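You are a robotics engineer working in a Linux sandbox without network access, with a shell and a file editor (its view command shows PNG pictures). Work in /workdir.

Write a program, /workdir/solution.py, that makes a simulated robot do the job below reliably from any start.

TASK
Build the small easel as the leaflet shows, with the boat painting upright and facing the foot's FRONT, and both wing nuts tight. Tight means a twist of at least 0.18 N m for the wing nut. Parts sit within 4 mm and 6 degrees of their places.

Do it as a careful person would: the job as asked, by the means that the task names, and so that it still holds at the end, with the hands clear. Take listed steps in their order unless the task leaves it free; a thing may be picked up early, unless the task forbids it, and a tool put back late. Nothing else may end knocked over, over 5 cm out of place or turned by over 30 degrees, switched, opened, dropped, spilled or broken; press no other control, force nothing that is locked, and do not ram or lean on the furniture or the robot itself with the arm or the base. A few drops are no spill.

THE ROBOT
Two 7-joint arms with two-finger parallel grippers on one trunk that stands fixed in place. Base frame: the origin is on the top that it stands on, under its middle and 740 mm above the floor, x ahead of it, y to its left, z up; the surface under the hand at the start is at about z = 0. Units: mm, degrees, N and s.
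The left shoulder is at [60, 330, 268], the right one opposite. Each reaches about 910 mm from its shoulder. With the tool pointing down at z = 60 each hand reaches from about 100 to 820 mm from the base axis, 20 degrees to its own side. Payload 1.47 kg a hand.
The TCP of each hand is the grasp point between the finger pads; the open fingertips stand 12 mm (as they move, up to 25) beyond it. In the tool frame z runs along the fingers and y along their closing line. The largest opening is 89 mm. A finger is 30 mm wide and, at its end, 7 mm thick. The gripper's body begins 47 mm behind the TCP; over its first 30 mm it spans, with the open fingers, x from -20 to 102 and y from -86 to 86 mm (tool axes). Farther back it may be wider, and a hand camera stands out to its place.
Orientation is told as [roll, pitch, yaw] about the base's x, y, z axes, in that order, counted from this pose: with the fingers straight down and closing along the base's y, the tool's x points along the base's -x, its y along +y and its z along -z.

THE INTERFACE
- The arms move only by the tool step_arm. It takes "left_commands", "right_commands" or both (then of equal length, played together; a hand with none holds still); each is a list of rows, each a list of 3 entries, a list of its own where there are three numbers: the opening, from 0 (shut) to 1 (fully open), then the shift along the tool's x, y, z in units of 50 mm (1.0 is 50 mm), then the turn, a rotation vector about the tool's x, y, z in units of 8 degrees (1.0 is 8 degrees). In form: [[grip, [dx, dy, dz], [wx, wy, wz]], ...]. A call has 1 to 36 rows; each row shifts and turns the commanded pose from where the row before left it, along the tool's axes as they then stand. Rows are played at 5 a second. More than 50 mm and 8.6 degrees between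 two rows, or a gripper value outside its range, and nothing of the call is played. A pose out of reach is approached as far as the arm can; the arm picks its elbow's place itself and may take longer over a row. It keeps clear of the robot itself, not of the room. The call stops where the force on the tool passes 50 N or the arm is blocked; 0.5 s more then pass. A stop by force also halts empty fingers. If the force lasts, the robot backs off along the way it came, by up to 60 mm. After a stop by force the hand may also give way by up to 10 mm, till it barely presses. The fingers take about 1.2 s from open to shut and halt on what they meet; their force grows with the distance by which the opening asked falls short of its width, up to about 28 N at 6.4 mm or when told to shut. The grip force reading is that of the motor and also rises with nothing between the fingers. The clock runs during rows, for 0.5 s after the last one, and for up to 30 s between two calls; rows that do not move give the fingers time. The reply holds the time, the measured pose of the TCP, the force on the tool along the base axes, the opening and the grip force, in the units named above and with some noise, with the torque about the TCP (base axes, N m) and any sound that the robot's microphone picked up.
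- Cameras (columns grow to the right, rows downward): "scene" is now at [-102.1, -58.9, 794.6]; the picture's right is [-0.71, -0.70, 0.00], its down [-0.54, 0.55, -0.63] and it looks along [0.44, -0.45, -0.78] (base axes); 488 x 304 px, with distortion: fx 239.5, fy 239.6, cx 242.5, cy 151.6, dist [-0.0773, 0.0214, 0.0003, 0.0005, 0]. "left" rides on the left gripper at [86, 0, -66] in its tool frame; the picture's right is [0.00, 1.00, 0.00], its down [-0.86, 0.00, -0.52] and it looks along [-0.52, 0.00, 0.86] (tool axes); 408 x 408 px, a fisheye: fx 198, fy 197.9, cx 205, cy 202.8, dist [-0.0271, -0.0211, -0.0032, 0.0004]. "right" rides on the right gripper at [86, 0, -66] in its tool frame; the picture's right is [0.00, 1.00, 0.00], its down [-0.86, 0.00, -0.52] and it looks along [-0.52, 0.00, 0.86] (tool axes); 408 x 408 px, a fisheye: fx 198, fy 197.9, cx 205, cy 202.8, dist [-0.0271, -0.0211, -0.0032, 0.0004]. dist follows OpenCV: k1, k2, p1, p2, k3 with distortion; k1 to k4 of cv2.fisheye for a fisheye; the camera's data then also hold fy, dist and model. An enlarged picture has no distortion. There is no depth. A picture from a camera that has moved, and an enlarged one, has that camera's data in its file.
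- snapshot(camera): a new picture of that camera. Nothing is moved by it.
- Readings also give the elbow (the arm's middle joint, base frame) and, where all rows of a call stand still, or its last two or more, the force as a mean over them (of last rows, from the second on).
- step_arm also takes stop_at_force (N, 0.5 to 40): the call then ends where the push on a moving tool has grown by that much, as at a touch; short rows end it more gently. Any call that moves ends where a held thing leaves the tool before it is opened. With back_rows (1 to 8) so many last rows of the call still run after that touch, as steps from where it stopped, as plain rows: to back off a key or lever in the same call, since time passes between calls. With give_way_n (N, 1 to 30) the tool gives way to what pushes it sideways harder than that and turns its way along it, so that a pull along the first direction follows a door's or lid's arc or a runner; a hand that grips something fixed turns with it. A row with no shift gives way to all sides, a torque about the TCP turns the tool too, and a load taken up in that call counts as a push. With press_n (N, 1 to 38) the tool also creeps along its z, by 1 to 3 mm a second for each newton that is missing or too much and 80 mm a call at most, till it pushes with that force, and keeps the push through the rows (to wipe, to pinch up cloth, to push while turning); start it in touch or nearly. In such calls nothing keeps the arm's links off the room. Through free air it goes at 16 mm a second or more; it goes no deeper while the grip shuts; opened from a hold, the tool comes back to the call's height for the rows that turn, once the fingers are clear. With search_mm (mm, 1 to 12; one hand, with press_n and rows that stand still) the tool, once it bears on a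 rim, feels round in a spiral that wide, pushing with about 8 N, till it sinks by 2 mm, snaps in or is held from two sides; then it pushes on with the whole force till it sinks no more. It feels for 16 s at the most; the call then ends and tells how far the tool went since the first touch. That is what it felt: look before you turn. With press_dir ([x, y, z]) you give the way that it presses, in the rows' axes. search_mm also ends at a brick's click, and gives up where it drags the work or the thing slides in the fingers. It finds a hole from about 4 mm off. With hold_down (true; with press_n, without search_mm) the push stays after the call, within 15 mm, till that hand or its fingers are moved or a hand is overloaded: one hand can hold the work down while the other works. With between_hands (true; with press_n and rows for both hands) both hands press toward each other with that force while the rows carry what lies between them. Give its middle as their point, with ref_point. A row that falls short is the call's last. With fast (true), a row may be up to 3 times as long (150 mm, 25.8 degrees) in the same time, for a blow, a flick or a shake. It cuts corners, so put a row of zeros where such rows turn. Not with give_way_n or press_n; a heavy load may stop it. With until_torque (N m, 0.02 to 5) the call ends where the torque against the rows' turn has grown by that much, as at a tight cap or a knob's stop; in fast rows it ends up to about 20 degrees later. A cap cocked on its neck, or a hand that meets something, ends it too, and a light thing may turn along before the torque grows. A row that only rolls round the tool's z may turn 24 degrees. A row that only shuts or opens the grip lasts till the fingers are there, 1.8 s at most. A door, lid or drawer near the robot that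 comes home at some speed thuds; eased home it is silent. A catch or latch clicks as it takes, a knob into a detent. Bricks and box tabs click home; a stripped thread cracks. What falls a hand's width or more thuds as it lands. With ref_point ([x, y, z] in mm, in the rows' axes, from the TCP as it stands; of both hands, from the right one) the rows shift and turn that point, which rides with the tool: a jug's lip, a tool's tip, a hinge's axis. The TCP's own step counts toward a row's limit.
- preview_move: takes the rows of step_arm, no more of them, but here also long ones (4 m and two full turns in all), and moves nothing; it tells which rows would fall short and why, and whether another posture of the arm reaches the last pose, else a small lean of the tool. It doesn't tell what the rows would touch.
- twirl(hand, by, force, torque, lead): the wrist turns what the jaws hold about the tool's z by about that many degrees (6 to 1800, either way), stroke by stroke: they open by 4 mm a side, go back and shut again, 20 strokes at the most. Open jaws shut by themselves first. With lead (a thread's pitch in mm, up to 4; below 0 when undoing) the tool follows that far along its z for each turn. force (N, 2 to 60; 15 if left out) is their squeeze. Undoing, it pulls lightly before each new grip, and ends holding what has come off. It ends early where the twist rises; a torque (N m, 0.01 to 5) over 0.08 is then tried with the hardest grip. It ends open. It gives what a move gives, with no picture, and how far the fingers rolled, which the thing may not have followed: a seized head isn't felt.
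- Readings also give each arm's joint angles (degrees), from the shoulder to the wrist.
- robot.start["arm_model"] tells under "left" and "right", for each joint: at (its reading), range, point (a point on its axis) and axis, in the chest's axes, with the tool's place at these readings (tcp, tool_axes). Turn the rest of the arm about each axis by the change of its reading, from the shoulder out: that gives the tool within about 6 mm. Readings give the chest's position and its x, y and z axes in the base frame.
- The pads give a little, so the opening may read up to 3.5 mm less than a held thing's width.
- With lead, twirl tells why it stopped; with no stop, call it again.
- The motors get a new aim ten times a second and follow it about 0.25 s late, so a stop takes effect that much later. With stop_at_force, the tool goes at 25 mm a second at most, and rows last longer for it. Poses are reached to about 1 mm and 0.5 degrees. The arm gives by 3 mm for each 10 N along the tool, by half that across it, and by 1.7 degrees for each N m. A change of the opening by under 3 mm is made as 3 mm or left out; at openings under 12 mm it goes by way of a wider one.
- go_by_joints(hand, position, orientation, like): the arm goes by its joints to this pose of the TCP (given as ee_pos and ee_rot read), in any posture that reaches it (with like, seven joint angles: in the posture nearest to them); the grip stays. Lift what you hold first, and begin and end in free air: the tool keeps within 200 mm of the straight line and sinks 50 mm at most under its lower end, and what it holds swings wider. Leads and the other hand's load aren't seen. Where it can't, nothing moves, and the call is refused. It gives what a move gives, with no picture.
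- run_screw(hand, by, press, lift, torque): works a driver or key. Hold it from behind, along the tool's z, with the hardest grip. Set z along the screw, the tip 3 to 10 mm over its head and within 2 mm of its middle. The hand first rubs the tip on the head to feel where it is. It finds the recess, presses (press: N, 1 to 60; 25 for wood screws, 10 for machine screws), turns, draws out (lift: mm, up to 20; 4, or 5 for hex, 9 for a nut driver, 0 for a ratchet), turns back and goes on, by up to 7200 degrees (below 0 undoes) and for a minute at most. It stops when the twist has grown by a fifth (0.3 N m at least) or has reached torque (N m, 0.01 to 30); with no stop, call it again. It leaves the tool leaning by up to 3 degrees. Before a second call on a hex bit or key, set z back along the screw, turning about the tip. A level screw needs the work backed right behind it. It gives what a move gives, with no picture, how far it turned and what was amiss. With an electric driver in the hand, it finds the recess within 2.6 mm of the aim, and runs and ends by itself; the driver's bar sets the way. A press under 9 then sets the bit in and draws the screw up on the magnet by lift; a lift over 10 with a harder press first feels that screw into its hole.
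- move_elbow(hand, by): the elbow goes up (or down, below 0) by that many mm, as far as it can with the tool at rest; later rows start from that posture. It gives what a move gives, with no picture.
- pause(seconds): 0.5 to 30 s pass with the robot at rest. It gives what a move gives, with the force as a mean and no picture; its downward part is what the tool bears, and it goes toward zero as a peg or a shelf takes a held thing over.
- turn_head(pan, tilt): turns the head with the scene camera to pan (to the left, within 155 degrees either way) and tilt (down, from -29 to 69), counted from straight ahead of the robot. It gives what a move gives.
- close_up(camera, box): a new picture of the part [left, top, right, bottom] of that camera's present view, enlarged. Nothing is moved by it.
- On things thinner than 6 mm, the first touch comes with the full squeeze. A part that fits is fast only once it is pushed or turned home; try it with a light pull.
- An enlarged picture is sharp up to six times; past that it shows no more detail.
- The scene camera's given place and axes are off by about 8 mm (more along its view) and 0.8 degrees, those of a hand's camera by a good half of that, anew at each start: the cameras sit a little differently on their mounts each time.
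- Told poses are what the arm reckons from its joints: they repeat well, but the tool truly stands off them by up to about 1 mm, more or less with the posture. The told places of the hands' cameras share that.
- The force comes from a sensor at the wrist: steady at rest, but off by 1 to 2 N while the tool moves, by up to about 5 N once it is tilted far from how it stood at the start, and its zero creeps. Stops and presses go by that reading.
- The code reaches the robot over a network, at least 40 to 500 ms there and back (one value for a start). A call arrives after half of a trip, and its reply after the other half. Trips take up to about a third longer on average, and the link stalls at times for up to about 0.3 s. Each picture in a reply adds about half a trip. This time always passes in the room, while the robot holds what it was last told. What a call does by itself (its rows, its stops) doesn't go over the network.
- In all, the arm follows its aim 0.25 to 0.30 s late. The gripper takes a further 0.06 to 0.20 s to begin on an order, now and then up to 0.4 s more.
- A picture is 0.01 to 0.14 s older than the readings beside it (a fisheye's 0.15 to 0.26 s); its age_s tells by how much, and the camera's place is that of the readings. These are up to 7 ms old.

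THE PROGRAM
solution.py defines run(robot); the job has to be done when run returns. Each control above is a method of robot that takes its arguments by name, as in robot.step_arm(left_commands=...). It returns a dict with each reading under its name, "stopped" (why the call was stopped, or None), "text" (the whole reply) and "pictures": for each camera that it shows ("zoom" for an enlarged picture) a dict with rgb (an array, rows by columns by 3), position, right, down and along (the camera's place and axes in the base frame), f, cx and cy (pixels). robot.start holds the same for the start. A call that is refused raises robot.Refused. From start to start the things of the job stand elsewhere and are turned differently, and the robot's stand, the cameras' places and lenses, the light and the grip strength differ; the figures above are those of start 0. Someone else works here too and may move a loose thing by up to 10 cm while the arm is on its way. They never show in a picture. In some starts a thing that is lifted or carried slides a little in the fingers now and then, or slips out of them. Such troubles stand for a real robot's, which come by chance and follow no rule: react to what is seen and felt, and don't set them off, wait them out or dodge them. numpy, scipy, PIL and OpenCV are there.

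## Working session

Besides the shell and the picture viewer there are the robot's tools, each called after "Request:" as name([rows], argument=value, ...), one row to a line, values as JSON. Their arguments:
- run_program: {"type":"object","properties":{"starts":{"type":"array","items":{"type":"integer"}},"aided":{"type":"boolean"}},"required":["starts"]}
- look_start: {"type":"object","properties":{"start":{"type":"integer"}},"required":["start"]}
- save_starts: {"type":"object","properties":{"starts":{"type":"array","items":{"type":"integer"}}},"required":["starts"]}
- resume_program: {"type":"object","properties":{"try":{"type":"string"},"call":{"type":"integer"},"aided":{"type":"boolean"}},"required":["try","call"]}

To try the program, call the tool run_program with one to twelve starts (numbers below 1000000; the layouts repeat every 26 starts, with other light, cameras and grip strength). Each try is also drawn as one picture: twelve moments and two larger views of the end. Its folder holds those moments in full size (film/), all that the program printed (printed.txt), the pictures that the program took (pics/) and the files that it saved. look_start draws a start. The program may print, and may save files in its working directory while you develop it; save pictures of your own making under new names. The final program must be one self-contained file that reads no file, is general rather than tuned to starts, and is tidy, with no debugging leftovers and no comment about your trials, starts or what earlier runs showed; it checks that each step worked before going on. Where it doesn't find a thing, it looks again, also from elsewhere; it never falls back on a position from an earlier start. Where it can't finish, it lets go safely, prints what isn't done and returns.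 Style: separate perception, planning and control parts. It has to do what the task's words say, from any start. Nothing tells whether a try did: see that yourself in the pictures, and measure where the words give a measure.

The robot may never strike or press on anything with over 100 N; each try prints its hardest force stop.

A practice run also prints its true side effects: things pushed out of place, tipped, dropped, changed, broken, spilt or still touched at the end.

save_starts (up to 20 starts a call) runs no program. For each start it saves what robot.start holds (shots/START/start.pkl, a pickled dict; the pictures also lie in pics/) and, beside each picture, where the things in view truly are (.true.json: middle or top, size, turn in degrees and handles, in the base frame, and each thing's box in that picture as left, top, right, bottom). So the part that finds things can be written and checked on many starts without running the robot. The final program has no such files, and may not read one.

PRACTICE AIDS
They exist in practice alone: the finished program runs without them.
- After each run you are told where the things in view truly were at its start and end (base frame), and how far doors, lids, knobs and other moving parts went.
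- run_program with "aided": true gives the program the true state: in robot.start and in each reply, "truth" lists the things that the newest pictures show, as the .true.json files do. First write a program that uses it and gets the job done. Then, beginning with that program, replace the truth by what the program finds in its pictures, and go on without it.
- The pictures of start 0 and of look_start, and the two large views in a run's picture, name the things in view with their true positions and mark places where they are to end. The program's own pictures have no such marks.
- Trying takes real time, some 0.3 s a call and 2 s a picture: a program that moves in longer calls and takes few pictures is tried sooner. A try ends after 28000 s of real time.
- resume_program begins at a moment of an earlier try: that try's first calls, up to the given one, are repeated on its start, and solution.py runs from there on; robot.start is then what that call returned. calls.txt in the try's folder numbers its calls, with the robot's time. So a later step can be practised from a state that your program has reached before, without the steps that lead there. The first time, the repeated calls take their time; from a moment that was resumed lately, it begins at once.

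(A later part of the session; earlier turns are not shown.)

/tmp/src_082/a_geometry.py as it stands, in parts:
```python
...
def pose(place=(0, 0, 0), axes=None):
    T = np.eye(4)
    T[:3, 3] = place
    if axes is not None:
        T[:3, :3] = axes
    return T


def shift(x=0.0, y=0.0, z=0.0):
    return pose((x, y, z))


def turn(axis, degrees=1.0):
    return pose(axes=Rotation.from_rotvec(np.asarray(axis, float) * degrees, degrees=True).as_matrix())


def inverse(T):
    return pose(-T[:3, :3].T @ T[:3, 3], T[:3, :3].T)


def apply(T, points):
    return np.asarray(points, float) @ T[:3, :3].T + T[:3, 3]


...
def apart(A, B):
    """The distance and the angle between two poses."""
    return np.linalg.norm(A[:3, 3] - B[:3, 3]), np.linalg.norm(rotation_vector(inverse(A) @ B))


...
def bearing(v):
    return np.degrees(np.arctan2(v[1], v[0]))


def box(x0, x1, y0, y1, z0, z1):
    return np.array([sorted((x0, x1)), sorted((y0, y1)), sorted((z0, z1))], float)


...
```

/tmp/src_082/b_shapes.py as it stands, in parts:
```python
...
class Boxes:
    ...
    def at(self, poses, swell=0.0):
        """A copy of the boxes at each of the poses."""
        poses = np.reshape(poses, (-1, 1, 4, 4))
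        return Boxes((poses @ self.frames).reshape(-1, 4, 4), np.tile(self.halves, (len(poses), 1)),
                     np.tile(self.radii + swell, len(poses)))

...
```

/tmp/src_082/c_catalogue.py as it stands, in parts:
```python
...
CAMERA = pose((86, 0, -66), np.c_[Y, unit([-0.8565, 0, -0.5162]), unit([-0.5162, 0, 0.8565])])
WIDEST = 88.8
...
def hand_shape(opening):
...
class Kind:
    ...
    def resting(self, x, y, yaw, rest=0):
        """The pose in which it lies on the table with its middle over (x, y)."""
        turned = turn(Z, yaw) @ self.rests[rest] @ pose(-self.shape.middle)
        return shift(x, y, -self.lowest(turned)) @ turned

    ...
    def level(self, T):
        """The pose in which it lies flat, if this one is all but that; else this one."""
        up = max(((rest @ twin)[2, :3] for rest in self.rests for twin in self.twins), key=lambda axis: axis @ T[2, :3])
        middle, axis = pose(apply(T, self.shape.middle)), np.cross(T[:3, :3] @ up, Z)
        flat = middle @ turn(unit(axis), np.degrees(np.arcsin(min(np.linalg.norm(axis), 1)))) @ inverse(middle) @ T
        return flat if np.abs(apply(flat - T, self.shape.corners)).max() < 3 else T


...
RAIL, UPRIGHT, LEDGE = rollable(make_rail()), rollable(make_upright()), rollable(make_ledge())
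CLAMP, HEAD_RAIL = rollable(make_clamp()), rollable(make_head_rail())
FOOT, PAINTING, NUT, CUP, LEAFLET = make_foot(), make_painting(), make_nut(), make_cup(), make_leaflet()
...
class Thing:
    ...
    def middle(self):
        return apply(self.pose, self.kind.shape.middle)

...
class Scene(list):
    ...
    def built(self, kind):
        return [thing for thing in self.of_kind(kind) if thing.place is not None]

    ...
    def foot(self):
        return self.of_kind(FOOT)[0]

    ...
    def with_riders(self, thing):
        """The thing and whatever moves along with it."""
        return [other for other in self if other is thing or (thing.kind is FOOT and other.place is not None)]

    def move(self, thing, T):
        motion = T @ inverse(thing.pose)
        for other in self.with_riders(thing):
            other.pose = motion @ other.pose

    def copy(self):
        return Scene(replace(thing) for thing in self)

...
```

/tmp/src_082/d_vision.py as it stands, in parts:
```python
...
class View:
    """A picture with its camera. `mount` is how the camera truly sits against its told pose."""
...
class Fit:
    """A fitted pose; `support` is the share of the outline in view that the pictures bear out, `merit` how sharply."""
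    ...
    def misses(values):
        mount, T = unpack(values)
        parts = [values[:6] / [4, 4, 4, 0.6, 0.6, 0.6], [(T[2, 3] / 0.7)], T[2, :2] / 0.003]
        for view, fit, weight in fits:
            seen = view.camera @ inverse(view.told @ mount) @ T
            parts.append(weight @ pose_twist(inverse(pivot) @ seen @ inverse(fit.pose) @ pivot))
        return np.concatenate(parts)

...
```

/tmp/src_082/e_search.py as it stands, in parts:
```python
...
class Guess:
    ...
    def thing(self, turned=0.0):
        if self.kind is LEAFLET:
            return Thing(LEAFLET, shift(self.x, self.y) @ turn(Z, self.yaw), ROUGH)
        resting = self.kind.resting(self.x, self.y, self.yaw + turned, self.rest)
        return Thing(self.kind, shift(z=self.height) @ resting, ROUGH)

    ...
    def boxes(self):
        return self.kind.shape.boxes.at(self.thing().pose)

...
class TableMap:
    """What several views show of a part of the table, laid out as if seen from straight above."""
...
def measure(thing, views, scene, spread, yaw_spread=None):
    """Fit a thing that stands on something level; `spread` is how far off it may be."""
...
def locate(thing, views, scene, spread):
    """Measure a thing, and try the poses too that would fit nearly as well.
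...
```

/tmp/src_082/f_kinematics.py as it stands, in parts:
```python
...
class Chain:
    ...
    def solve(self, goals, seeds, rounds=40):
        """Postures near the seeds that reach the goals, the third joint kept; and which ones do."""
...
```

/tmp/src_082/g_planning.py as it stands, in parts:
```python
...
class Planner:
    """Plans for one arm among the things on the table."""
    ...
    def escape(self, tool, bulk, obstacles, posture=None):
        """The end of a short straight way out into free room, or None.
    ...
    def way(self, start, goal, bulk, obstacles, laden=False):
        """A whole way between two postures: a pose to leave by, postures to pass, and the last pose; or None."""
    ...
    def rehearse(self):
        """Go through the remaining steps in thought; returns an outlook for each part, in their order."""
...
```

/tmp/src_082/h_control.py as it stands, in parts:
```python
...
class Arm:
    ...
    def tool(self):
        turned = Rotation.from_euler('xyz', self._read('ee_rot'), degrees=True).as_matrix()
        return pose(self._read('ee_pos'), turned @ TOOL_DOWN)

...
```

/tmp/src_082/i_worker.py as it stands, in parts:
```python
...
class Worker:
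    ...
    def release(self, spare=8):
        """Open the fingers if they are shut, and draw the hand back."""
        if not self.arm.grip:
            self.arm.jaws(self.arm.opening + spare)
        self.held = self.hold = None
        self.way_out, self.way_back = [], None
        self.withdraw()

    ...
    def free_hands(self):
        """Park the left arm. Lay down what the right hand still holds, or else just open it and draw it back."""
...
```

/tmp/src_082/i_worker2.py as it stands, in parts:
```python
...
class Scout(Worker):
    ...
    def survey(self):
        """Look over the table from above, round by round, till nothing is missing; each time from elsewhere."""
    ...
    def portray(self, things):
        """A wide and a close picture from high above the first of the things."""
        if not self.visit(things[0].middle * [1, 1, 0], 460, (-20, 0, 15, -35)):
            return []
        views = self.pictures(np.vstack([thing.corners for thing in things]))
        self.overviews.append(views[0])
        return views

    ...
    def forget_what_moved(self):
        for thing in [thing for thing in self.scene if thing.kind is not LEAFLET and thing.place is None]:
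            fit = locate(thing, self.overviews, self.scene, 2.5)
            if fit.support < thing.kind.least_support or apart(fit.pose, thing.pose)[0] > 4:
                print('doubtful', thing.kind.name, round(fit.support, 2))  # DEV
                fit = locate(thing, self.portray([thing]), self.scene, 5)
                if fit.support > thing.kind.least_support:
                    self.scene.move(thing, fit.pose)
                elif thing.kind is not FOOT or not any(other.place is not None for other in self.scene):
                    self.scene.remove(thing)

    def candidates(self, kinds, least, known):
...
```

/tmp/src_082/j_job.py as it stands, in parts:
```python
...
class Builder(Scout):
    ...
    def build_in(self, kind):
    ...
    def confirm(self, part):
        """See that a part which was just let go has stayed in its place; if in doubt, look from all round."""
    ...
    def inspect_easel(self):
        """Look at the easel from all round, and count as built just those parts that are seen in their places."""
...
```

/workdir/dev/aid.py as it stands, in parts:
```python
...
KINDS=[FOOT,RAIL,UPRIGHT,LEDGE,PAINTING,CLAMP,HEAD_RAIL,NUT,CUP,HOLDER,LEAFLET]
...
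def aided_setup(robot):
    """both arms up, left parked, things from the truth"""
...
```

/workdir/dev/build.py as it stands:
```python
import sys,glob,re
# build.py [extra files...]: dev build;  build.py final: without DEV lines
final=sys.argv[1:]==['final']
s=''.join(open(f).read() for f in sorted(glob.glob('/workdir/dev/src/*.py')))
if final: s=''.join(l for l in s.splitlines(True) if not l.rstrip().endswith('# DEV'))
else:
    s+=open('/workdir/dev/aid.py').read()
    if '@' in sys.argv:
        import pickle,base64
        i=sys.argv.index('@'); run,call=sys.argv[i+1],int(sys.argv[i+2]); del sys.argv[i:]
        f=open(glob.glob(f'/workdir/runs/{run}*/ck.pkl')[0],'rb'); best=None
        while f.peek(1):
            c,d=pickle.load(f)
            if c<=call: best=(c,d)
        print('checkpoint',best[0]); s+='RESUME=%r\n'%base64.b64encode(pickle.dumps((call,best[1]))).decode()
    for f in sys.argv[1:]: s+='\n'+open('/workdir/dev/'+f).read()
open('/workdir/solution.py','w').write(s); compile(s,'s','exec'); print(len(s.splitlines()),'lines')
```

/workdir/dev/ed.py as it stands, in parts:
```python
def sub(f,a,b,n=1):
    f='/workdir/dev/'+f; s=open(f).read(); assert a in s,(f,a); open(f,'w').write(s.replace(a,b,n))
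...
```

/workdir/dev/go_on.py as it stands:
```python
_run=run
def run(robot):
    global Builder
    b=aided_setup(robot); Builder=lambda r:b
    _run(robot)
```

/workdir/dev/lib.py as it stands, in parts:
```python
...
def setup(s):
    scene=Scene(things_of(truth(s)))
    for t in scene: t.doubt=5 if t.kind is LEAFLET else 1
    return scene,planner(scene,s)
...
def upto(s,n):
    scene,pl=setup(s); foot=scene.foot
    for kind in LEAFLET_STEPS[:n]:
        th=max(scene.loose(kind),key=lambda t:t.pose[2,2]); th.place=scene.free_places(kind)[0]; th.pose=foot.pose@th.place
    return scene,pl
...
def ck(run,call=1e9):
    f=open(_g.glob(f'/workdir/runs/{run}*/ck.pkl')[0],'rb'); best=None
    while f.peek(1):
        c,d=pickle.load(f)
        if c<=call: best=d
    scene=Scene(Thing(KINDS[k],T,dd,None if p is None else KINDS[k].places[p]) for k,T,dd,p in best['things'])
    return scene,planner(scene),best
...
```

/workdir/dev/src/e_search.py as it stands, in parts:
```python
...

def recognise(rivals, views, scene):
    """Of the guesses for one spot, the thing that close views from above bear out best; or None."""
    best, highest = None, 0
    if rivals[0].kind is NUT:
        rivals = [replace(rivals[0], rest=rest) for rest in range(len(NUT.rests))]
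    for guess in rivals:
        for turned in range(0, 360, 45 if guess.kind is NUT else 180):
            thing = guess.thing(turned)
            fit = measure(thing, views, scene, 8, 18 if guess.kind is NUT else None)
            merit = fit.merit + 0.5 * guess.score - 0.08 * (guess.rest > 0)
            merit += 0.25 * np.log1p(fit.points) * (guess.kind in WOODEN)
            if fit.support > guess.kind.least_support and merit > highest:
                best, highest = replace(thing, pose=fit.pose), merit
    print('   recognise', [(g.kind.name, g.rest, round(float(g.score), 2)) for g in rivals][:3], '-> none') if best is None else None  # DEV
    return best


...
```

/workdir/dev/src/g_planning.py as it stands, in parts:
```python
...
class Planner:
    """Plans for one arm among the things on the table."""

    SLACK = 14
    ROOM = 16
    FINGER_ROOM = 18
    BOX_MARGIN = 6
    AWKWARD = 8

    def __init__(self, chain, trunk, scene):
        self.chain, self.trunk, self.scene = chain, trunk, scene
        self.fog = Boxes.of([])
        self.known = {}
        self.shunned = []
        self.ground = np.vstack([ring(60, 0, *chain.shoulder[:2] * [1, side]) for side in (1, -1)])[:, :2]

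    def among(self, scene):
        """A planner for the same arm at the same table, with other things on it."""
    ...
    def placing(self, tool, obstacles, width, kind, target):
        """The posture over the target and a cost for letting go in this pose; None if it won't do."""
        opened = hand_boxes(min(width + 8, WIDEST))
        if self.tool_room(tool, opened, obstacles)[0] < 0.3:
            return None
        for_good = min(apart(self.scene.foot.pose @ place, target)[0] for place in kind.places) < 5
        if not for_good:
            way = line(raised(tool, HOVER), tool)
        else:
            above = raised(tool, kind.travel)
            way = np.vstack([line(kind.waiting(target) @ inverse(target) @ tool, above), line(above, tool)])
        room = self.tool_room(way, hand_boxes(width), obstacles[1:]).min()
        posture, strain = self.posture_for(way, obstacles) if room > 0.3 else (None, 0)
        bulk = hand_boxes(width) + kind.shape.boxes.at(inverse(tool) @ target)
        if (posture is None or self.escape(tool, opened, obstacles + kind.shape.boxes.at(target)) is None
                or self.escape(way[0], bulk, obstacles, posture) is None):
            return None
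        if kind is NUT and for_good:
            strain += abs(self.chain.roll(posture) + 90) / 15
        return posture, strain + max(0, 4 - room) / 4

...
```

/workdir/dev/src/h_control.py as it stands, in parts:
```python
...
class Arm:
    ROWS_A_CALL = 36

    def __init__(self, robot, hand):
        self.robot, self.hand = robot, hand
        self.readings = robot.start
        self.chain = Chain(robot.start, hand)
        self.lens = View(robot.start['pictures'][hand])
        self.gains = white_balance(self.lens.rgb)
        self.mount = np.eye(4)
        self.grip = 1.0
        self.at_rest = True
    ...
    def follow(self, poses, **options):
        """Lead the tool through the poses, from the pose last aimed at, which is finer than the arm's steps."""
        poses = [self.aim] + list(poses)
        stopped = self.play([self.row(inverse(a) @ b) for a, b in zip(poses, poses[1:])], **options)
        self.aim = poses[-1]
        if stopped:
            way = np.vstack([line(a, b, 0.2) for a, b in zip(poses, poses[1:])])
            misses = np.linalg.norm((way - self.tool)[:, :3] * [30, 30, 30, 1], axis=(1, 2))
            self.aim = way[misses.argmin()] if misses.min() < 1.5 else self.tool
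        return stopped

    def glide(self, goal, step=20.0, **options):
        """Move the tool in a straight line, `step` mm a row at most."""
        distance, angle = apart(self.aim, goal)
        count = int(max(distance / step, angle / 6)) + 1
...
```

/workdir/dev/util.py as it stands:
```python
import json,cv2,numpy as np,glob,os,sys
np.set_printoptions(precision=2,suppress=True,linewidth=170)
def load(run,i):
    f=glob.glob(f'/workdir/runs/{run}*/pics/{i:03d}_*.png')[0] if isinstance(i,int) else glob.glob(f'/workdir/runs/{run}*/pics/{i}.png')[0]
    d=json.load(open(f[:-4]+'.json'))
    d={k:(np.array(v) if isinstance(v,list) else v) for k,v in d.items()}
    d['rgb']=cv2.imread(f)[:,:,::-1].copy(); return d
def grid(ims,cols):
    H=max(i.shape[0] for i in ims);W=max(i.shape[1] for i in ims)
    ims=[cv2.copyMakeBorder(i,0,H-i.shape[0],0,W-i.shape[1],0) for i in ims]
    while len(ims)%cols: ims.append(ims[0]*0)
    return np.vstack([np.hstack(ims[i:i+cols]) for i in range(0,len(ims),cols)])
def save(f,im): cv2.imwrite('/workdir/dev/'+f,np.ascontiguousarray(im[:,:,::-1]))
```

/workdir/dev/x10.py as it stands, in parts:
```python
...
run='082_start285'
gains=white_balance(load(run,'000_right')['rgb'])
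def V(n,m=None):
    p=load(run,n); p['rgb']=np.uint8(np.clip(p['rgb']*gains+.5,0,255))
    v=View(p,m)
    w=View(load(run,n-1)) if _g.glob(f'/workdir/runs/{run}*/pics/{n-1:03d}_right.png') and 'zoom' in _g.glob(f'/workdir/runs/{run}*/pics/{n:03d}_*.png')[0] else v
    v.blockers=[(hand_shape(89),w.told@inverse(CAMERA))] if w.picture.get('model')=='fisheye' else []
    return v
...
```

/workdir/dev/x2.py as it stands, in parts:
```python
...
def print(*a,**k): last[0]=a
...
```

```bash
cd /workdir/dev; cat > p1.py <<'E'
from ed import *
sub(H,'''            self.aim = way[misses.argmin()] if misses.min() < 1.5 else self.tool
        return stopped
''','''            self.aim = way[misses.argmin()] if misses.min() < 1.5 else self.tool
        elif apart(self.tool, self.aim)[0] > self.SHORTFALL:
            print('fell short', np.round(apart(self.tool, self.aim), 1), options)  # DEV
            self.aim = self.tool
        return stopped
''')
sub(H,'''    ROWS_A_CALL = 36
''','''    ROWS_A_CALL = 36
    SHORTFALL = 5    # an arm that ends farther than this from its aim is out of reach, and goes on from where it is
''')
sub(E,'''def recognise(rivals, views, scene):''','''def easel_near(views, scene):
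    """The foot's pose after the easel was pushed aside with all that is built on it; None if the views show none."""
    x, y, yaw = *scene.foot.pose[:2, 3], bearing(scene.foot.pose[:3, 0])
    table = TableMap(views, box(x - 300, x + 300, y - 300, y + 300, 0, 0))
    guesses = [guess.thing().pose for guess in table.guesses(FOOT, 0, yaw + np.arange(-48, 49, 4))]
    trial, best = scene.copy(), Fit(None, FOOT.least_support)
    for T in [scene.foot.pose] + [T for T in guesses if apart(T, scene.foot.pose)[0] < 150][:6]:
        trial.move(trial.foot, T)
        for spread in (12, 3):
            fit = measure(trial.foot, views, trial, spread)
            trial.move(trial.foot, FOOT.level(fit.pose))
        print('easel', T[:2, 3].round(), round(bearing(T[:3, 0])), fit.pose[:2, 3].round(), round(fit.support, 2), fit.points)  # DEV
        best = max(best, fit, key=lambda fit: fit.support)
    return best.pose


def recognise(rivals, views, scene):''')
sub('src/i_worker2.py','''                elif thing.kind is not FOOT or not any(other.place is not None for other in self.scene):
                    self.scene.remove(thing)
''','''                elif len(self.scene.with_riders(thing)) == 1:
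                    self.scene.remove(thing)
                elif (found := easel_near(self.overviews + views[1:], self.scene)) is not None:
                    self.scene.move(thing, FOOT.level(found))
''')
sub('src/i_worker2.py','''                fit = locate(thing, self.portray([thing]), self.scene, 5)
''','''                views = self.portray([thing])
                fit = locate(thing, views, self.scene, 5)
''')
E
python p1.py; grep -n "least_support" src/*.py | cut -c1-160; grep -n "def level" -A14 src/c_catalogue.py; grep -H SETBACK ../runs/07[0-9]_*/log.txt ../runs/08*/log.txt | cut -c1-150 | awk -F'[][]' '$2>450' | tail -30; cat /tmp/a0 /tmp/a1
```

```text
src/c_catalogue.py:96:    def least_support(self):
src/e_search.py:263:    trial, best = scene.copy(), Fit(None, FOOT.least_support)
src/e_search.py:285:            if fit.support > guess.kind.least_support and merit > highest:
src/i_worker2.py:74:            if fit.support < thing.kind.least_support or apart(fit.pose, thing.pose)[0] > 4:
src/i_worker2.py:78:                if fit.support > thing.kind.least_support:
126:    def level(self, T):
127-        """The pose in which it lies flat, if this one is all but that; else this one."""
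128-        up = max(((rest @ twin)[2, :3] for rest in self.rests for twin in self.twins), key=lambda axis: axis @ T[2, :3])
129-        middle, axis = pose(apply(T, self.shape.middle)), np.cross(T[:3, :3] @ up, Z)
130-        flat = middle @ turn(unit(axis), np.degrees(np.arcsin(min(np.linalg.norm(axis), 1)))) @ inverse(middle) @ T
131-        return flat if np.abs(apply(flat - T, self.shape.corners)).max() < 3 else T
132-
133-
134-HALF_TURN = [np.eye(4), turn(Z, 180)]
135-ON_FACE, ON_BACK, UPSIDE_DOWN = turn(X, 90), turn(X, -90), turn(X, 180)
136-SPAN, UPRIGHT_Y = 70, -5
137-IN_HOLDER = 8               # how high the painting stands in its holder
138-PITCH, THREAD = 1.0, 5.0    # how far a wing nut sinks in a turn, and in all
139-LEANS = (0, 15, -15, 30, -30)
140-
../runs/070_start202/log.txt:[588] SETBACK the wing nut is not between the fingers None
../runs/071_start181/log.txt:[750] SETBACK the wing nut is not between the fingers None
../runs/071_start181/log.txt:[849] SETBACK the wing nut is not between the fingers None
../runs/071_start181/log.txt:[1034] SETBACK the dipper cup is not between the fingers stopped in row 4 (right hand): the held thing left the tool; the
../runs/071_start181/log.txt:[1098] SETBACK the arm was stopped on its way: stopped (right hand): the held thing left the tool; the commanded pose is 
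../runs/073_start181/log.txt:[724] SETBACK the wing nut is not between the fingers None
../runs/074_start204/log.txt:[495] SETBACK the arm was stopped on its way: stopped (right hand): the held thing left the tool; the commanded pose is n
../runs/074_start208/log.txt:[498] SETBACK the arm was stopped on its way: stopped (right hand): the held thing left the tool; the commanded pose is n
../runs/074_start210/log.txt:[529] SETBACK the arm was stopped on its way: stopped (right hand): the held thing left the tool; the commanded pose is n
../runs/074_start214/log.txt:[610] SETBACK the wing nut is not between the fingers stopped in row 4 (right hand): the held thing left the tool; the co
../runs/074_start214/log.txt:[705] SETBACK the wing nut is not between the fingers None [382.1  21.2  31.3] 25.1
../runs/074_start214/log.txt:[796] SETBACK the wing nut is not between the fingers None [378.7  20.   31.3] 25.1
../runs/075_start220/log.txt:[473] SETBACK the fingers met something over the head rail stopped in row 2 (right hand): the force on the tool changed b
../runs/075_start221/log.txt:[867] SETBACK the arm was stopped on its way: stopped (right hand): the held thing left the tool; the commanded pose is n
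../runs/075_start221/log.txt:[972] SETBACK the wing nut is not between the fingers None [353.3  47.5  26. ] 3.7
../runs/076_start242/log.txt:[593] SETBACK the arm was stopped on its way: stopped (right hand): the held thing left the tool; the commanded pose is n
../runs/076_start242/log.txt:[1057] SETBACK the arm was stopped on its way: stopped (right hand): the held thing left the tool; the commanded pose is 
../runs/076_start243/log.txt:[768] SETBACK the arm was stopped on its way: stopped (right hand): the held thing left the tool; the commanded pose is n
../runs/076_start244/log.txt:[546] SETBACK the wing nut is not where it was None [314.6  32.6  91.6] 36.1
../runs/076_start244/log.txt:[613] SETBACK the arm was stopped on its way: stopped (right hand): the held thing left the tool; the commanded pose is n
../runs/078_start260/log.txt:[721] SETBACK the dipper cup is not where it was None [234.1 -56.2 101.4] 68.6
../runs/080_start275/log.txt:[782] SETBACK the dipper cup is not where it was None [298.7 -29.3 101.8] 68.9
../runs/080_start282/log.txt:[487] SETBACK the back rail is not between the fingers None [343.1  -3.   33.3] 14.0
../runs/080_start282/log.txt:[536] SETBACK the back rail is not between the fingers None [348.9  -2.5  33.1] 14.0
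../runs/080_start282/log.txt:[585] SETBACK the back rail is not between the fingers None [355.2  -2.8  33.4] 14.0
../runs/080_start282/log.txt:[634] SETBACK the back rail is not between the fingers None [361.   -2.4  33.5] 14.0
../runs/081_start282/log.txt:[524] SETBACK the painting is not between the fingers stopped in row 4 (right hand): the held thing left the tool; the co
../runs/081_start282/log.txt:[618] SETBACK the canvas clamp is not between the fingers stopped in row 4 (right hand): the held thing left the tool; th
../runs/081_start282/log.txt:[1014] SETBACK the arm was stopped on its way: stopped (right hand): the held thing left the tool; the commanded pose is 
0 [] 12
2 [] 12
1 [] 10
3 [] 13
```

```bash
cd /workdir/dev; cat > x15.py <<'E'
exec(open('lib.py').read())
import sys
quiet=len(sys.argv)>1
rng=np.random.default_rng(1)
def views_after(run,call,c,n):
    calls=[l.split() for l in open(f'/workdir/runs/{run}/calls.txt')]
    snaps=[int(l[0]) for l in calls if l[-1]=='snapshot']
    files=sorted([f for f in _g.glob(f'/workdir/runs/{run}/pics/*_right.png') if '/000_' not in f],key=lambda f:int(os.path.basename(f).split('_')[0]))
    assert len(files)==len(snaps),(len(files),len(snaps))
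    vs=[]
    for s,f in zip(snaps,files):
        if s>call:
            p=load(run,os.path.basename(f)[:-4]); p['rgb']=np.uint8(np.clip(p['rgb']*c['gains']+.5,0,255))
            v=View(p,c['mount']); v.blockers=[(hand_shape(89),v.told@inverse(CAMERA))]
            if v.told[2,3]>380: vs.append(v)
            if len(vs)==n: break
    return vs
_p=print
for run,call in [('080_start275',782),('078_start260',721),('076_start244',546),('075_start220',473),('074_start204',495),('076_start243',768),('071_start181',750)]:
    scene,pl,c=ck(run,call)
    if c['held'] is not None: del scene[c['held']]
    vs=views_after(run,call,c,4); true=scene.foot.pose
    res=[]; t0=time.time()
    for k in range(3):
        d=rng.uniform(20,100); a=rng.uniform(0,360); w=rng.uniform(-30,30)
        s2=scene.copy(); s2.move(s2.foot,pose(apply(turn(Z,a),d*X))@true@turn(Z,w))
        if quiet: print=lambda *a,**k:None
        T=easel_near(vs,s2); print=_p
        res.append((round(d),round(w),None if T is None else np.round(apart(T,true),1).tolist()))
    print(run,len(scene.with_riders(scene.foot)),len(vs),res,round(time.time()-t0),flush=True)
E
timeout 250 python x15.py 2>&1 | tail -120; cat /tmp/a0 /tmp/a1
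```

```text
easel [ 575. -350.] -167 [ 571. -361.] 0.31 627
easel [ 632. -290.] -99 [ 632. -310.] 0.38 748
080_start275 10 4 [(61, -21, [1.6, 0.1]), (96, -5, [1.5, 0.2]), (86, 3, [1.5, 0.2])] 30
easel [ 438. -512.] 27 [ 440. -489.] 0.95 631
easel [ 426. -458.] 23 [ 427. -464.] 0.47 342
easel [ 396. -392.] 23 [ 392. -387.] 0.13 122
easel [ 294. -506.] 23 [ 287. -502.] 0.35 151
easel [ 312. -548.] 23 [ 313. -548.] 0.58 333
easel [ 390. -542.] 31 [ 396. -536.] 0.31 201
easel [ 507. -488.] 19 [ 501. -497.] 0.22 188
easel [ 448. -535.] 13 [ 457. -525.] 0.63 476
easel [ 427. -460.] 25 [ 430. -468.] 0.52 343
easel [ 436. -478.] 25 [ 440. -489.] 0.96 641
easel [ 313. -550.] 25 [ 313. -548.] 0.59 336
easel [ 391. -541.] 29 [ 395. -536.] 0.32 203
easel [ 508. -490.] 17 [ 501. -497.] 0.23 192
easel [ 520. -445.] -35 [ 510. -455.] 0.2 254
easel [ 475. -448.] 19 [ 460. -464.] 0.23 196
easel [ 427. -460.] 23 [ 431. -469.] 0.56 380
easel [ 397. -391.] 23 [ 393. -387.] 0.13 126
easel [ 568. -433.] 23 [ 568. -430.] 0.51 382
easel [ 550. -394.] 27 [ 569. -423.] 0.45 296
easel [ 388. -544.] 31 [ 396. -536.] 0.31 202
easel [ 508. -490.] 19 [ 500. -491.] 0.23 176
078_start260 10 4 [(22, 2, [3.1, 0.5]), (46, -12, [3.0, 0.6]), (56, -6, None)] 21
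easel [ 593. -237.] 153 [ 597. -272.] 0.94 1287
easel [ 569. -306.] 141 [ 571. -301.] 0.53 813
easel [ 596. -270.] 141 [ 597. -272.] 0.93 1349
easel [ 524. -354.] 137 [ 526. -359.] 0.44 696
easel [ 494. -177.] 137 [ 493. -178.] 0.37 451
easel [ 482. -333.] -159 [ 502. -334.] 0.28 437
easel [ 461. -216.] 141 [ 464. -206.] 0.17 244
easel [ 553. -270.] 166 [ 577. -277.] 0.52 853
easel [ 568. -306.] 138 [ 571. -301.] 0.54 838
easel [ 598. -270.] 138 [ 597. -272.] 0.93 1348
easel [ 493. -348.] -146 [ 499. -355.] 0.27 361
easel [ 523. -357.] 138 [ 523. -357.] 0.38 553
easel [ 493. -180.] 138 [ 493. -178.] 0.37 452
easel [ 649. -312.] -146 [ 682. -345.] 0.26 604
easel [ 580. -369.] 140 [ 597. -336.] 0.35 657
easel [ 568. -306.] 140 [ 571. -301.] 0.53 836
easel [ 598. -270.] 140 [ 597. -272.] 0.93 1348
easel [ 523. -357.] 140 [ 525. -355.] 0.44 724
easel [ 673. -399.] 140 [ 675. -394.] 0.34 606
easel [ 709. -345.] 152 [ 702. -346.] 0.36 721
easel [ 670. -315.] 136 [ 665. -313.] 0.26 408
076_start244 8 4 [(36, 15, [2.4, 0.3]), (42, 29, [2.3, 0.2]), (97, 2, [2.3, 0.2])] 30
easel [ 606. -223.] 153 [ 597. -225.] 0.34 298
easel [ 552. -280.] 125 [ 583. -257.] 0.95 600
easel [ 495. -319.] 125 [ 487. -326.] 0.12 68
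easel [ 585. -256.] 125 [ 584. -257.] 0.91 657
easel [ 504. -142.] 125 [ 504. -142.] 0.37 270
easel [ 693. -274.] 125 [ 687. -249.] 0.23 238
easel [ 624. -298.] -159 [ 620. -295.] 0.27 345
easel [ 629. -218.] 132 [ 639. -210.] 0.44 423
easel [ 551. -281.] 124 [ 570. -266.] 0.5 350
easel [ 584. -257.] 124 [ 584. -257.] 0.91 655
easel [ 503. -143.] 124 [ 504. -142.] 0.36 269
easel [ 695. -275.] 124 [ 699. -273.] 0.22 301
easel [ 722. -269.] 104 [ 726. -267.] 0.21 205
easel [ 521. -236.] 132 [ 525. -258.] 0.27 144
easel [ 521. -312.] 150 [ 532. -280.] 0.16 159
easel [ 551. -279.] 126 [ 583. -257.] 0.95 601
easel [ 497. -318.] 126 [ 490. -325.] 0.08 55
easel [ 584. -255.] 126 [ 584. -257.] 0.91 651
easel [ 632. -393.] 126 [ 618. -403.] 0.22 153
easel [ 623. -297.] -162 [ 619. -294.] 0.26 330
easel [ 437. -225.] -162 [ 437. -226.] 0.19 186
075_start220 7 4 [(42, 28, [1.2, 0.4]), (61, 7, [2.0, 0.4]), (82, 25, [1.3, 0.4])] 25
easel [ 592. -353.] 53 [ 615. -348.] 0.9 583
easel [ 583. -323.] 57 [ 601. -339.] 0.5 318
easel [ 616. -347.] 57 [ 615. -348.] 0.9 582
easel [ 529. -284.] 53 [ 522. -284.] 0.15 151
easel [ 646. -371.] 53 [ 648. -373.] 0.52 403
easel [ 538. -461.] 57 [ 535. -463.] 0.72 186
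easel [ 502. -437.] 53 [ 502. -441.] 0.37 104
easel [ 599. -368.] 76 [ 610. -340.] 0.44 309
easel [ 581. -323.] 56 [ 583. -326.] 0.4 290
easel [ 617. -347.] 56 [ 615. -348.] 0.89 582
easel [ 530. -281.] 52 [ 524. -280.] 0.19 163
easel [ 644. -371.] 52 [ 648. -374.] 0.52 402
easel [ 536. -461.] 56 [ 535. -463.] 0.72 188
easel [ 500. -434.] 52 [ 501. -441.] 0.37 105
easel [ 610. -282.] 76 [ 622. -322.] 0.3 229
easel [ 583. -324.] 56 [ 584. -327.] 0.39 270
easel [ 616. -348.] 56 [ 615. -348.] 0.89 582
easel [ 529. -282.] 52 [ 524. -280.] 0.18 162
easel [ 643. -372.] 52 [ 648. -374.] 0.52 406
easel [ 664. -210.] 48 [ 656. -211.] 0.2 232
easel [ 697. -234.] 56 [ 695. -233.] 0.5 434
074_start204 8 4 [(23, -2, [0.6, 0.0]), (25, 21, [0.7, 0.0]), (67, 20, [0.7, 0.0])] 21
easel [ 537. -238.] 173 [ 555. -241.] 0.3 336
easel [ 603. -232.] 157 [ 600. -233.] 0.94 1019
easel [ 582. -280.] 165 [ 585. -249.] 0.31 395
easel [ 561. -334.] 157 [ 556. -336.] 0.19 390
easel [ 483. -172.] 149 [ 472. -179.] 0.4 373
easel [ 591. -193.] -139 [ 599. -188.] 0.23 313
easel [ 453. -226.] 149 [ 451. -231.] 0.14 145
easel [ 611. -263.] 169 [ 600. -233.] 0.94 1018
easel [ 602. -233.] 157 [ 600. -233.] 0.94 1023
easel [ 584. -278.] 169 [ 585. -249.] 0.32 395
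easel [ 560. -335.] 157 [ 555. -336.] 0.18 390
easel [ 719. -323.] 161 [ 717. -311.] 0.25 401
easel [ 587. -188.] -143 [ 599. -182.] 0.32 392
easel [ 734. -305.] 149 [ 729. -303.] 0.25 334
easel [ 627. -157.] 176 [ 633. -145.] 0.21 310
easel [ 603. -235.] 156 [ 600. -233.] 0.94 1028
easel [ 582. -280.] 164 [ 585. -250.] 0.34 428
easel [ 483. -172.] 148 [ 472. -178.] 0.4 374
easel [ 588. -193.] -136 [ 600. -181.] 0.34 432
easel [ 726. -259.] 176 [ 724. -269.] 0.23 345
easel [ 675. -271.] -136 [ 694. -296.] 0.26 409
076_start243 11 4 [(61, 15, [3.8, 0.6]), (32, 11, [3.2, 0.6]), (83, 18, [3.8, 0.6])] 25
Traceback (most recent call last):
  File "/workdir/dev/x15.py", line 22, in <module>
    vs=views_after(run,call,c,4); true=scene.foot.pose
  File "/workdir/dev/x15.py", line 9, in views_after
    assert len(files)==len(snaps),(len(files),len(snaps))
           ^^^^^^^^^^^^^^^^^^^^^^
AssertionError: (41, 89)
0 [] 12
2 [] 12
4 [] 10
6 [] 9
8 [] 21
10 [] 24
12 [] 18
14 [('dipper cup', 3.6, 15)] 27
16 [] 20
18 [] 21
1 [] 10
3 [] 13
5 [] 11
7 [] 9
9 [] 19
11 [] 21
13 [] 24
15 [] 18
17 [] 27
19 [] 22
21 [] 21
```

```bash
cd /workdir/dev; sed -n 94,99p src/c_catalogue.py; cat > p2.py <<'E'
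from ed import *
sub(E,'''    trial, best = scene.copy(), Fit(None, FOOT.least_support)
''','''    trial, fits = scene.copy(), []
''')
sub(E,'''        for spread in (12, 3):''','''        for spread in (22, 9, 3):''')
sub(E,'''        best = max(best, fit, key=lambda fit: fit.support)
    return best.pose
''','''        fits += [fit] * bool(fit.support > 0.75)
    return max(fits, key=lambda fit: fit.points).pose if fits else None
''')
sub(G,'''        if (posture is None or self.escape(tool, opened, obstacles + kind.shape.boxes.at(target)) is None
                or self.escape(way[0], bulk, obstacles, posture) is None):
            return None
''','''        if posture is None or self.escape(way[0], bulk, obstacles, posture) is None:
            return None
        afterwards = obstacles + kind.shape.boxes.at(target)
        if self.escape(tool, opened, afterwards) is None:
            return None
        if self.escape(tool, opened, afterwards, self.chain.solve(tool, posture)[0][0]) is None:
            strain += self.DEAD_END
''')
sub(G,'''    AWKWARD = 8
''','''    AWKWARD = 8
    DEAD_END = 3    # the cost of letting go where the arm cannot draw the hand straight out
''')
E
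python p2.py; sed -i "s/,('071_start181',750)//" x15.py
cat > x16.py <<'E'
exec(open('x10.py').read().split('if __name__')[0])
mount,T=pickle.load(open('/tmp/m285.pkl','rb'))
A=shift(512.7,-193.5,-.6)@turn(Z,130.7)
scene,pl=upto(25,3); scene.move(scene.foot,A)
for t in scene:
    if t.kind is CLAMP: t.pose=shift(151-t.middle[0],175-t.middle[1])@t.pose
for ns in ((417,421,424,429),(474,479,482,487)):
    print(easel_near([V(n,mount) for n in ns],scene))
E
(timeout 280 python x15.py q > /tmp/a0 2>&1 &); python x16.py
cat > x17.py <<'E'
exec(open('lib.py').read())
import sys
for s in map(int,sys.argv[1:]):
    out_=[]
    for de in (0,3):
        Planner.DEAD_END=de
        scene,pl=setup(s); t0=time.time()
        out_.append([(t.kind.name,round(float(o.cost),1)) for t,o in pl.rehearse().items()])
    print(s,[(a,b) for a,b in zip(*out_) if a!=b],round(time.time()-t0),flush=True)
E
timeout 150 python x17.py 25 14 20 22 23 24; cat /tmp/a0
```

```text
    @property
    def least_support(self):
        """How much of its outline must show; more of a thing of wood than of a pale or shiny one."""
        return 0.7 if self in WOODEN else 0.55

easel [ 513. -194.] 131 [ 526. -211.] 0.83 2006
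easel [ 528. -212.] 131 [ 526. -211.] 0.83 1998
easel [ 447. -280.] 131 [ 445. -281.] 0.28 739
easel [ 426. -100.] 135 [ 435. -104.] 0.41 802
easel [453. -70.] 135 [ 435. -104.] 0.41 804
easel [ 399. -130.] 139 [ 435. -104.] 0.41 789
easel [ 606. -266.] 167 [ 645. -301.] 0.17 390
[[  -0.65   -0.76    0.    526.07]
 [   0.76   -0.65   -0.   -210.93]
 [   0.      0.      1.     -0.49]
 [   0.      0.      0.      1.  ]]
easel [ 513. -194.] 131 [ 527. -211.] 0.85 2028
easel [ 528. -212.] 131 [ 527. -211.] 0.86 2038
easel [ 447. -280.] 131 [ 445. -281.] 0.29 725
easel [ 423. -104.] 139 [ 436. -105.] 0.41 817
easel [453. -70.] 135 [ 436. -105.] 0.41 814
easel [ 582. -254.] 147 [ 527. -211.] 0.85 2024
easel [ 486. -122.] 99 [474. -96.] 0.16 320
[[  -0.65   -0.76    0.    526.6 ]
 [   0.76   -0.65   -0.   -210.97]
 [   0.     -0.      1.     -0.16]
 [   0.      0.      0.      1.  ]]
25 [] 23
14 [(('dipper cup', 3.6), ('dipper cup', 6.6))] 20
20 [] 25
080_start275 10 4 [(61, -21, [1.5, 0.2]), (96, -5, [1.5, 0.2]), (86, 3, [1.5, 0.2])] 36
078_start260 10 4 [(22, 2, [7.3, 0.5]), (46, -12, [3.0, 0.6]), (56, -6, [7.3, 0.5])] 22
076_start244 8 4 [(36, 15, [2.3, 0.2]), (42, 29, [2.3, 0.2]), (97, 2, [2.3, 0.2])] 33
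075_start220 7 4 [(42, 28, [2.0, 0.5]), (61, 7, [1.9, 0.5]), (82, 25, [1.9, 0.5])] 24
074_start204 8 4 [(23, -2, [0.6, 0.0]), (25, 21, [0.7, 0.0]), (67, 20, [0.7, 0.0])] 21
076_start243 11 4 [(61, 15, [3.8, 0.7]), (32, 11, [3.9, 0.6]), (83, 18, [3.9, 0.7])] 26
```

```bash
cd /workdir; cmp solution.py /tmp/final_082.py && echo "solution.py = last validated final"; diff -r /tmp/src_082 dev/src; pgrep -af "x1[0-9].py"; ls runs | tail -2
```

```text
solution.py = last validated final
diff -r /tmp/src_082/e_search.py dev/src/e_search.py
257a258,273
> def easel_near(views, scene):
>     """The foot's pose after the easel was pushed aside with all that is built on it; None if the views show none."""
>     x, y, yaw = *scene.foot.pose[:2, 3], bearing(scene.foot.pose[:3, 0])
>     table = TableMap(views, box(x - 300, x + 300, y - 300, y + 300, 0, 0))
>     guesses = [guess.thing().pose for guess in table.guesses(FOOT, 0, yaw + np.arange(-48, 49, 4))]
>     trial, fits = scene.copy(), []
>     for T in [scene.foot.pose] + [T for T in guesses if apart(T, scene.foot.pose)[0] < 150][:6]:
>         trial.move(trial.foot, T)
>         for spread in (22, 9, 3):
>             fit = measure(trial.foot, views, trial, spread)
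>             trial.move(trial.foot, FOOT.level(fit.pose))
>         print('easel', T[:2, 3].round(), round(bearing(T[:3, 0])), fit.pose[:2, 3].round(), round(fit.support, 2), fit.points)  # DEV
>         fits += [fit] * bool(fit.support > 0.75)
>     return max(fits, key=lambda fit: fit.points).pose if fits else None
> 
> 
diff -r /tmp/src_082/g_planning.py dev/src/g_planning.py
106a107
>     DEAD_END = 3    # the cost of letting go where the arm cannot draw the hand straight out
318,319c319
<         if (posture is None or self.escape(tool, opened, obstacles + kind.shape.boxes.at(target)) is None
<                 or self.escape(way[0], bulk, obstacles, posture) is None):
---
>         if posture is None or self.escape(way[0], bulk, obstacles, posture) is None:
320a321,325
>         afterwards = obstacles + kind.shape.boxes.at(target)
>         if self.escape(tool, opened, afterwards) is None:
>             return None
>         if self.escape(tool, opened, afterwards, self.chain.solve(tool, posture)[0][0]) is None:
>             strain += self.DEAD_END
diff -r /tmp/src_082/h_control.py dev/src/h_control.py
12a13
>     SHORTFALL = 5    # an arm that ends farther than this from its aim is out of reach, and goes on from where it is
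83a85,87
>         elif apart(self.tool, self.aim)[0] > self.SHORTFALL:
>             print('fell short', np.round(apart(self.tool, self.aim), 1), options)  # DEV
>             self.aim = self.tool
diff -r /tmp/src_082/i_worker2.py dev/src/i_worker2.py
76c76,77
<                 fit = locate(thing, self.portray([thing]), self.scene, 5)
---
>                 views = self.portray([thing])
>                 fit = locate(thing, views, self.scene, 5)
79c80
<                 elif thing.kind is not FOOT or not any(other.place is not None for other in self.scene):
---
>                 elif len(self.scene.with_riders(thing)) == 1:
80a82,83
>                 elif (found := easel_near(self.overviews + views[1:], self.scene)) is not None:
>                     self.scene.move(thing, FOOT.level(found))
082_start295
083_start285
```

```bash
cd /workdir/dev; cat > p3.py <<'E'
from ed import *
sub(E,'''        fits += [fit] * bool(fit.support > 0.75)
    return max(fits, key=lambda fit: fit.points).pose if fits else None
''','''        fits.append(fit)
    best = max(fits, key=lambda fit: fit.support)
    return FOOT.level(best.pose) if best.support > 0.75 else None
''')
sub('src/i_worker2.py','''self.scene.move(thing, FOOT.level(found))''','''self.scene.move(thing, found)''')
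E
python p3.py
cat > mk285.py <<'E'
exec(open('x10.py').read().split('if __name__')[0])
import base64,sys
mount,T=pickle.load(open('/tmp/m285.pkl','rb'))
scene,pl=upto(25,3); scene.move(scene.foot,shift(512.7,-193.5,-.6)@turn(Z,130.7))
for t in scene:
    if t.place is not None: t.doubt=.5
    if t.kind is CLAMP: t.pose=CLAMP.resting(151,175,180,0); t.doubt=3
lens={k:v for k,v in load(run,'000_right').items() if k!='rgb'}
d=dict(things=[(KINDS.index(t.kind),t.pose,t.doubt,None if t.place is None else [i for i,P in enumerate(t.kind.places) if P is t.place][0]) for t in scene],
  mount=mount,grip=28.1/WIDEST,held=None,hold=None,extra=dict(calibrated=True,parked=True),table=pl.ground,gains=gains,lens=lens)
body='''
def run(robot):
    %s
    b=aided_setup(robot)
    b.release()
    b.confirm(min(b.scene.built(UPRIGHT),key=lambda t:np.linalg.norm(t.middle-b.arm.tool[:3,3])))
    try: b.build_in(LEDGE)
    except Setback as e:
        print('Setback',e)
        b.free_hands(); b.survey(); b.inspect_easel()
        builtins.print('easel found at',b.scene.foot.middle,bearing(b.scene.foot.pose[:3,0]))
        b.build_in(LEDGE)
    builtins.print('ledge fitted')
'''
for name,line_ in (('t_fix.py','pass'),('t_rec.py','Arm.SHORTFALL=1e9')):
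    open(name,'w').write('RESUME=%r\n'%base64.b64encode(pickle.dumps((322,d))).decode()+body%line_)
E
python mk285.py && python build.py t_fix.py
```

```text
3013 lines
```

Request:
resume_program(try="082_start285", call=322)

```text
start 285: the program ran to its end; ended at 610 s after 44 calls; force stops 0; side effects: none; picture: runs/084_start285/film.png
truly, at the start (base frame, mm): easel foot middle [511.0, -196.0, 22.0], turned 130.0 degrees; notched back rail middle [348.0, 20.0, 13.0], turned -141.0 degrees; easel upright middle [556.0, -348.0, 7.0], turned 134.0 degrees; dipper cup middle [148.0, 90.0, 16.0], turned -78.0 degrees; easel upright middle [664.0, -362.0, 7.0], turned 143.0 degrees; dipper cup middle [101.0, -121.0, 16.0], turned -40.0 degrees; easel ledge middle [755.0, -455.0, 11.0], turned -155.0 degrees; small boat painting middle [257.0, -143.0, 68.0], turned 147.0 degrees; canvas clamp middle [421.0, -89.0, 11.0], turned -135.0 degrees; head rail middle [401.0, -17.0, 6.0], turned -136.0 degrees; wing nut middle [306.0, 116.0, 11.0], turned -161.0 degrees; wing nut middle [253.0, 38.0, 11.0], turned -140.0 degrees; leaflet middle [382.0, -549.0, 133.0], turned 143.0 degrees; canvas holder middle [257.0, -143.0, 15.0], turned 147.0 degrees
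truly, at the end (base frame, mm): easel foot middle [513.0, -194.0, 22.0], turned 131.0 degrees; notched back rail middle [471.0, -229.0, 17.0], turned 131.0 degrees; easel upright middle [471.0, -138.0, 125.0], turned 131.0 degrees; dipper cup middle [148.0, 90.0, 16.0], turned -78.0 degrees; easel upright middle [562.0, -244.0, 125.0], turned -49.0 degrees; dipper cup middle [101.0, -121.0, 16.0], turned -40.0 degrees; easel ledge middle [525.0, -182.0, 55.0], turned 131.0 degrees; small boat painting middle [257.0, -143.0, 68.0], turned 147.0 degrees; canvas clamp middle [151.0, 175.0, 11.0], turned 180.0 degrees; head rail middle [401.0, -17.0, 6.0], turned -136.0 degrees; wing nut middle [306.0, 116.0, 11.0], turned -161.0 degrees; wing nut middle [253.0, 38.0, 11.0], turned -140.0 degrees; canvas holder middle [257.0, -143.0, 15.0], turned 147.0 degrees; leaflet middle [382.0, -549.0, 133.0], turned 143.0 degrees
ledge fitted
```

```bash
cd /workdir; cp /tmp/final_082.py solution.py; cut -c1-170 runs/084*/log.txt
```

```text
fell short [19.6  0.1] {'stop_at_force': 4}
[326] sight#1 upright sup 0.91 n 207 [ 0.67  0.21 -0.15  0.05  0.04  0.08]
[326] confirm True 0.67
[326] plan ledge 0.0 2.62 76 [ -9.  69.   0.  33.  -0.  78. -34.] [ 16.   3.   0. 103.  -0.  74.  65.]
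[332] sight#2 ledge sup 0.87 n 826 [ 0.54 -0.08 -0.49  0.03 -0.05  0.14]
[338] sight#3 ledge sup 0.75 n 332 [-0.35 -0.07 -0.18 -0.01  0.01 -0.15]
[340] closed 54.1 [0.2 0.3 1. ] [ 0.71 -0.3  -0.02 -0.2   0.06 -0.31]
[353] socket#4 upright sup 0.92 n 228 [ 0.09 -0.93  0.03 -0.08  0.1  -0.09]
[353] socket#5 upright sup 1.00 n 81 [-1.14 -0.2   0.11  0.04  0.01 -0.07]
    [(0.7, 0.424, [0.8, 0.1, 0.1]), (0.7, 0.432, [0.9, 0.2, 0.1]), (0.71, 0.438, [1.1, 0.3, -0.1])]
[355] hold#6 ledge sup 0.70 n 295 [ 0.82 -0.38  0.06  0.    0.09 -0.05]
[360] down [ 0.31 -0.41  0.01 -0.1  -0.01 -0.24] [ 0.9 -0.3  0.2] [-0.04 -0.02  0.  ]
    [(0.63, 0.383, [0.1, 0.1, -0.0]), (0.65, 0.359, [0.1, 3.0, 1.5]), (0.64, 0.377, [0.2, 0.6, 0.0])]
[361] hold#7 ledge sup 0.63 n 258 [ 0.1   0.01  0.14  0.02 -0.01 -0.17]
[366] sight#8 ledge sup 0.70 n 611 [ 0.84  0.85 -0.12 -0.01 -0.01 -0.07]
[366] confirm True 1.2
```

```bash
cd /workdir/dev; python build.py t_rec.py
```

```text
3013 lines
```

Request:
resume_program(try="082_start285", call=322)

```text
start 285: the program ran to its end; ended at 747 s after 126 calls; force stops 0; side effects: none; picture: runs/085_start285/film.png
truly, at the start (base frame, mm): easel foot middle [511.0, -196.0, 22.0], turned 130.0 degrees; notched back rail middle [348.0, 20.0, 13.0], turned -141.0 degrees; easel upright middle [556.0, -348.0, 7.0], turned 134.0 degrees; dipper cup middle [148.0, 90.0, 16.0], turned -78.0 degrees; easel upright middle [664.0, -362.0, 7.0], turned 143.0 degrees; dipper cup middle [101.0, -121.0, 16.0], turned -40.0 degrees; easel ledge middle [755.0, -455.0, 11.0], turned -155.0 degrees; small boat painting middle [257.0, -143.0, 68.0], turned 147.0 degrees; canvas clamp middle [421.0, -89.0, 11.0], turned -135.0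 degrees; head rail middle [401.0, -17.0, 6.0], turned -136.0 degrees; wing nut middle [306.0, 116.0, 11.0], turned -161.0 degrees; wing nut middle [253.0, 38.0, 11.0], turned -140.0 degrees; leaflet middle [382.0, -549.0, 133.0], turned 143.0 degrees; canvas holder middle [257.0, -143.0, 15.0], turned 147.0 degrees
truly, at the end (base frame, mm): easel foot middle [552.0, -232.0, 22.0], turned 128.0 degrees; notched back rail middle [509.0, -266.0, 17.0], turned 128.0 degrees; easel upright middle [513.0, -174.0, 125.0], turned 128.0 degrees; dipper cup middle [148.0, 90.0, 16.0], turned -78.0 degrees; easel upright middle [598.0, -285.0, 125.0], turned -53.0 degrees; dipper cup middle [101.0, -121.0, 16.0], turned -40.0 degrees; easel ledge middle [566.0, -221.0, 55.0], turned 128.0 degrees; small boat painting middle [257.0, -143.0, 68.0], turned 147.0 degrees; canvas clamp middle [151.0, 175.0, 11.0], turned 180.0 degrees; head rail middle [401.0, -17.0, 6.0], turned -136.0 degrees; wing nut middle [306.0, 116.0, 11.0], turned -161.0 degrees; wing nut middle [253.0, 38.0, 11.0], turned -140.0 degrees; leaflet middle [382.0, -549.0, 133.0], turned 143.0 degrees; canvas holder middle [257.0, -143.0, 15.0], turned 147.0 degrees
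[354] Setback the upright is not where it was
easel found at [ 553.26 -233.1    21.13] 127.77769389310721
ledge fitted
```

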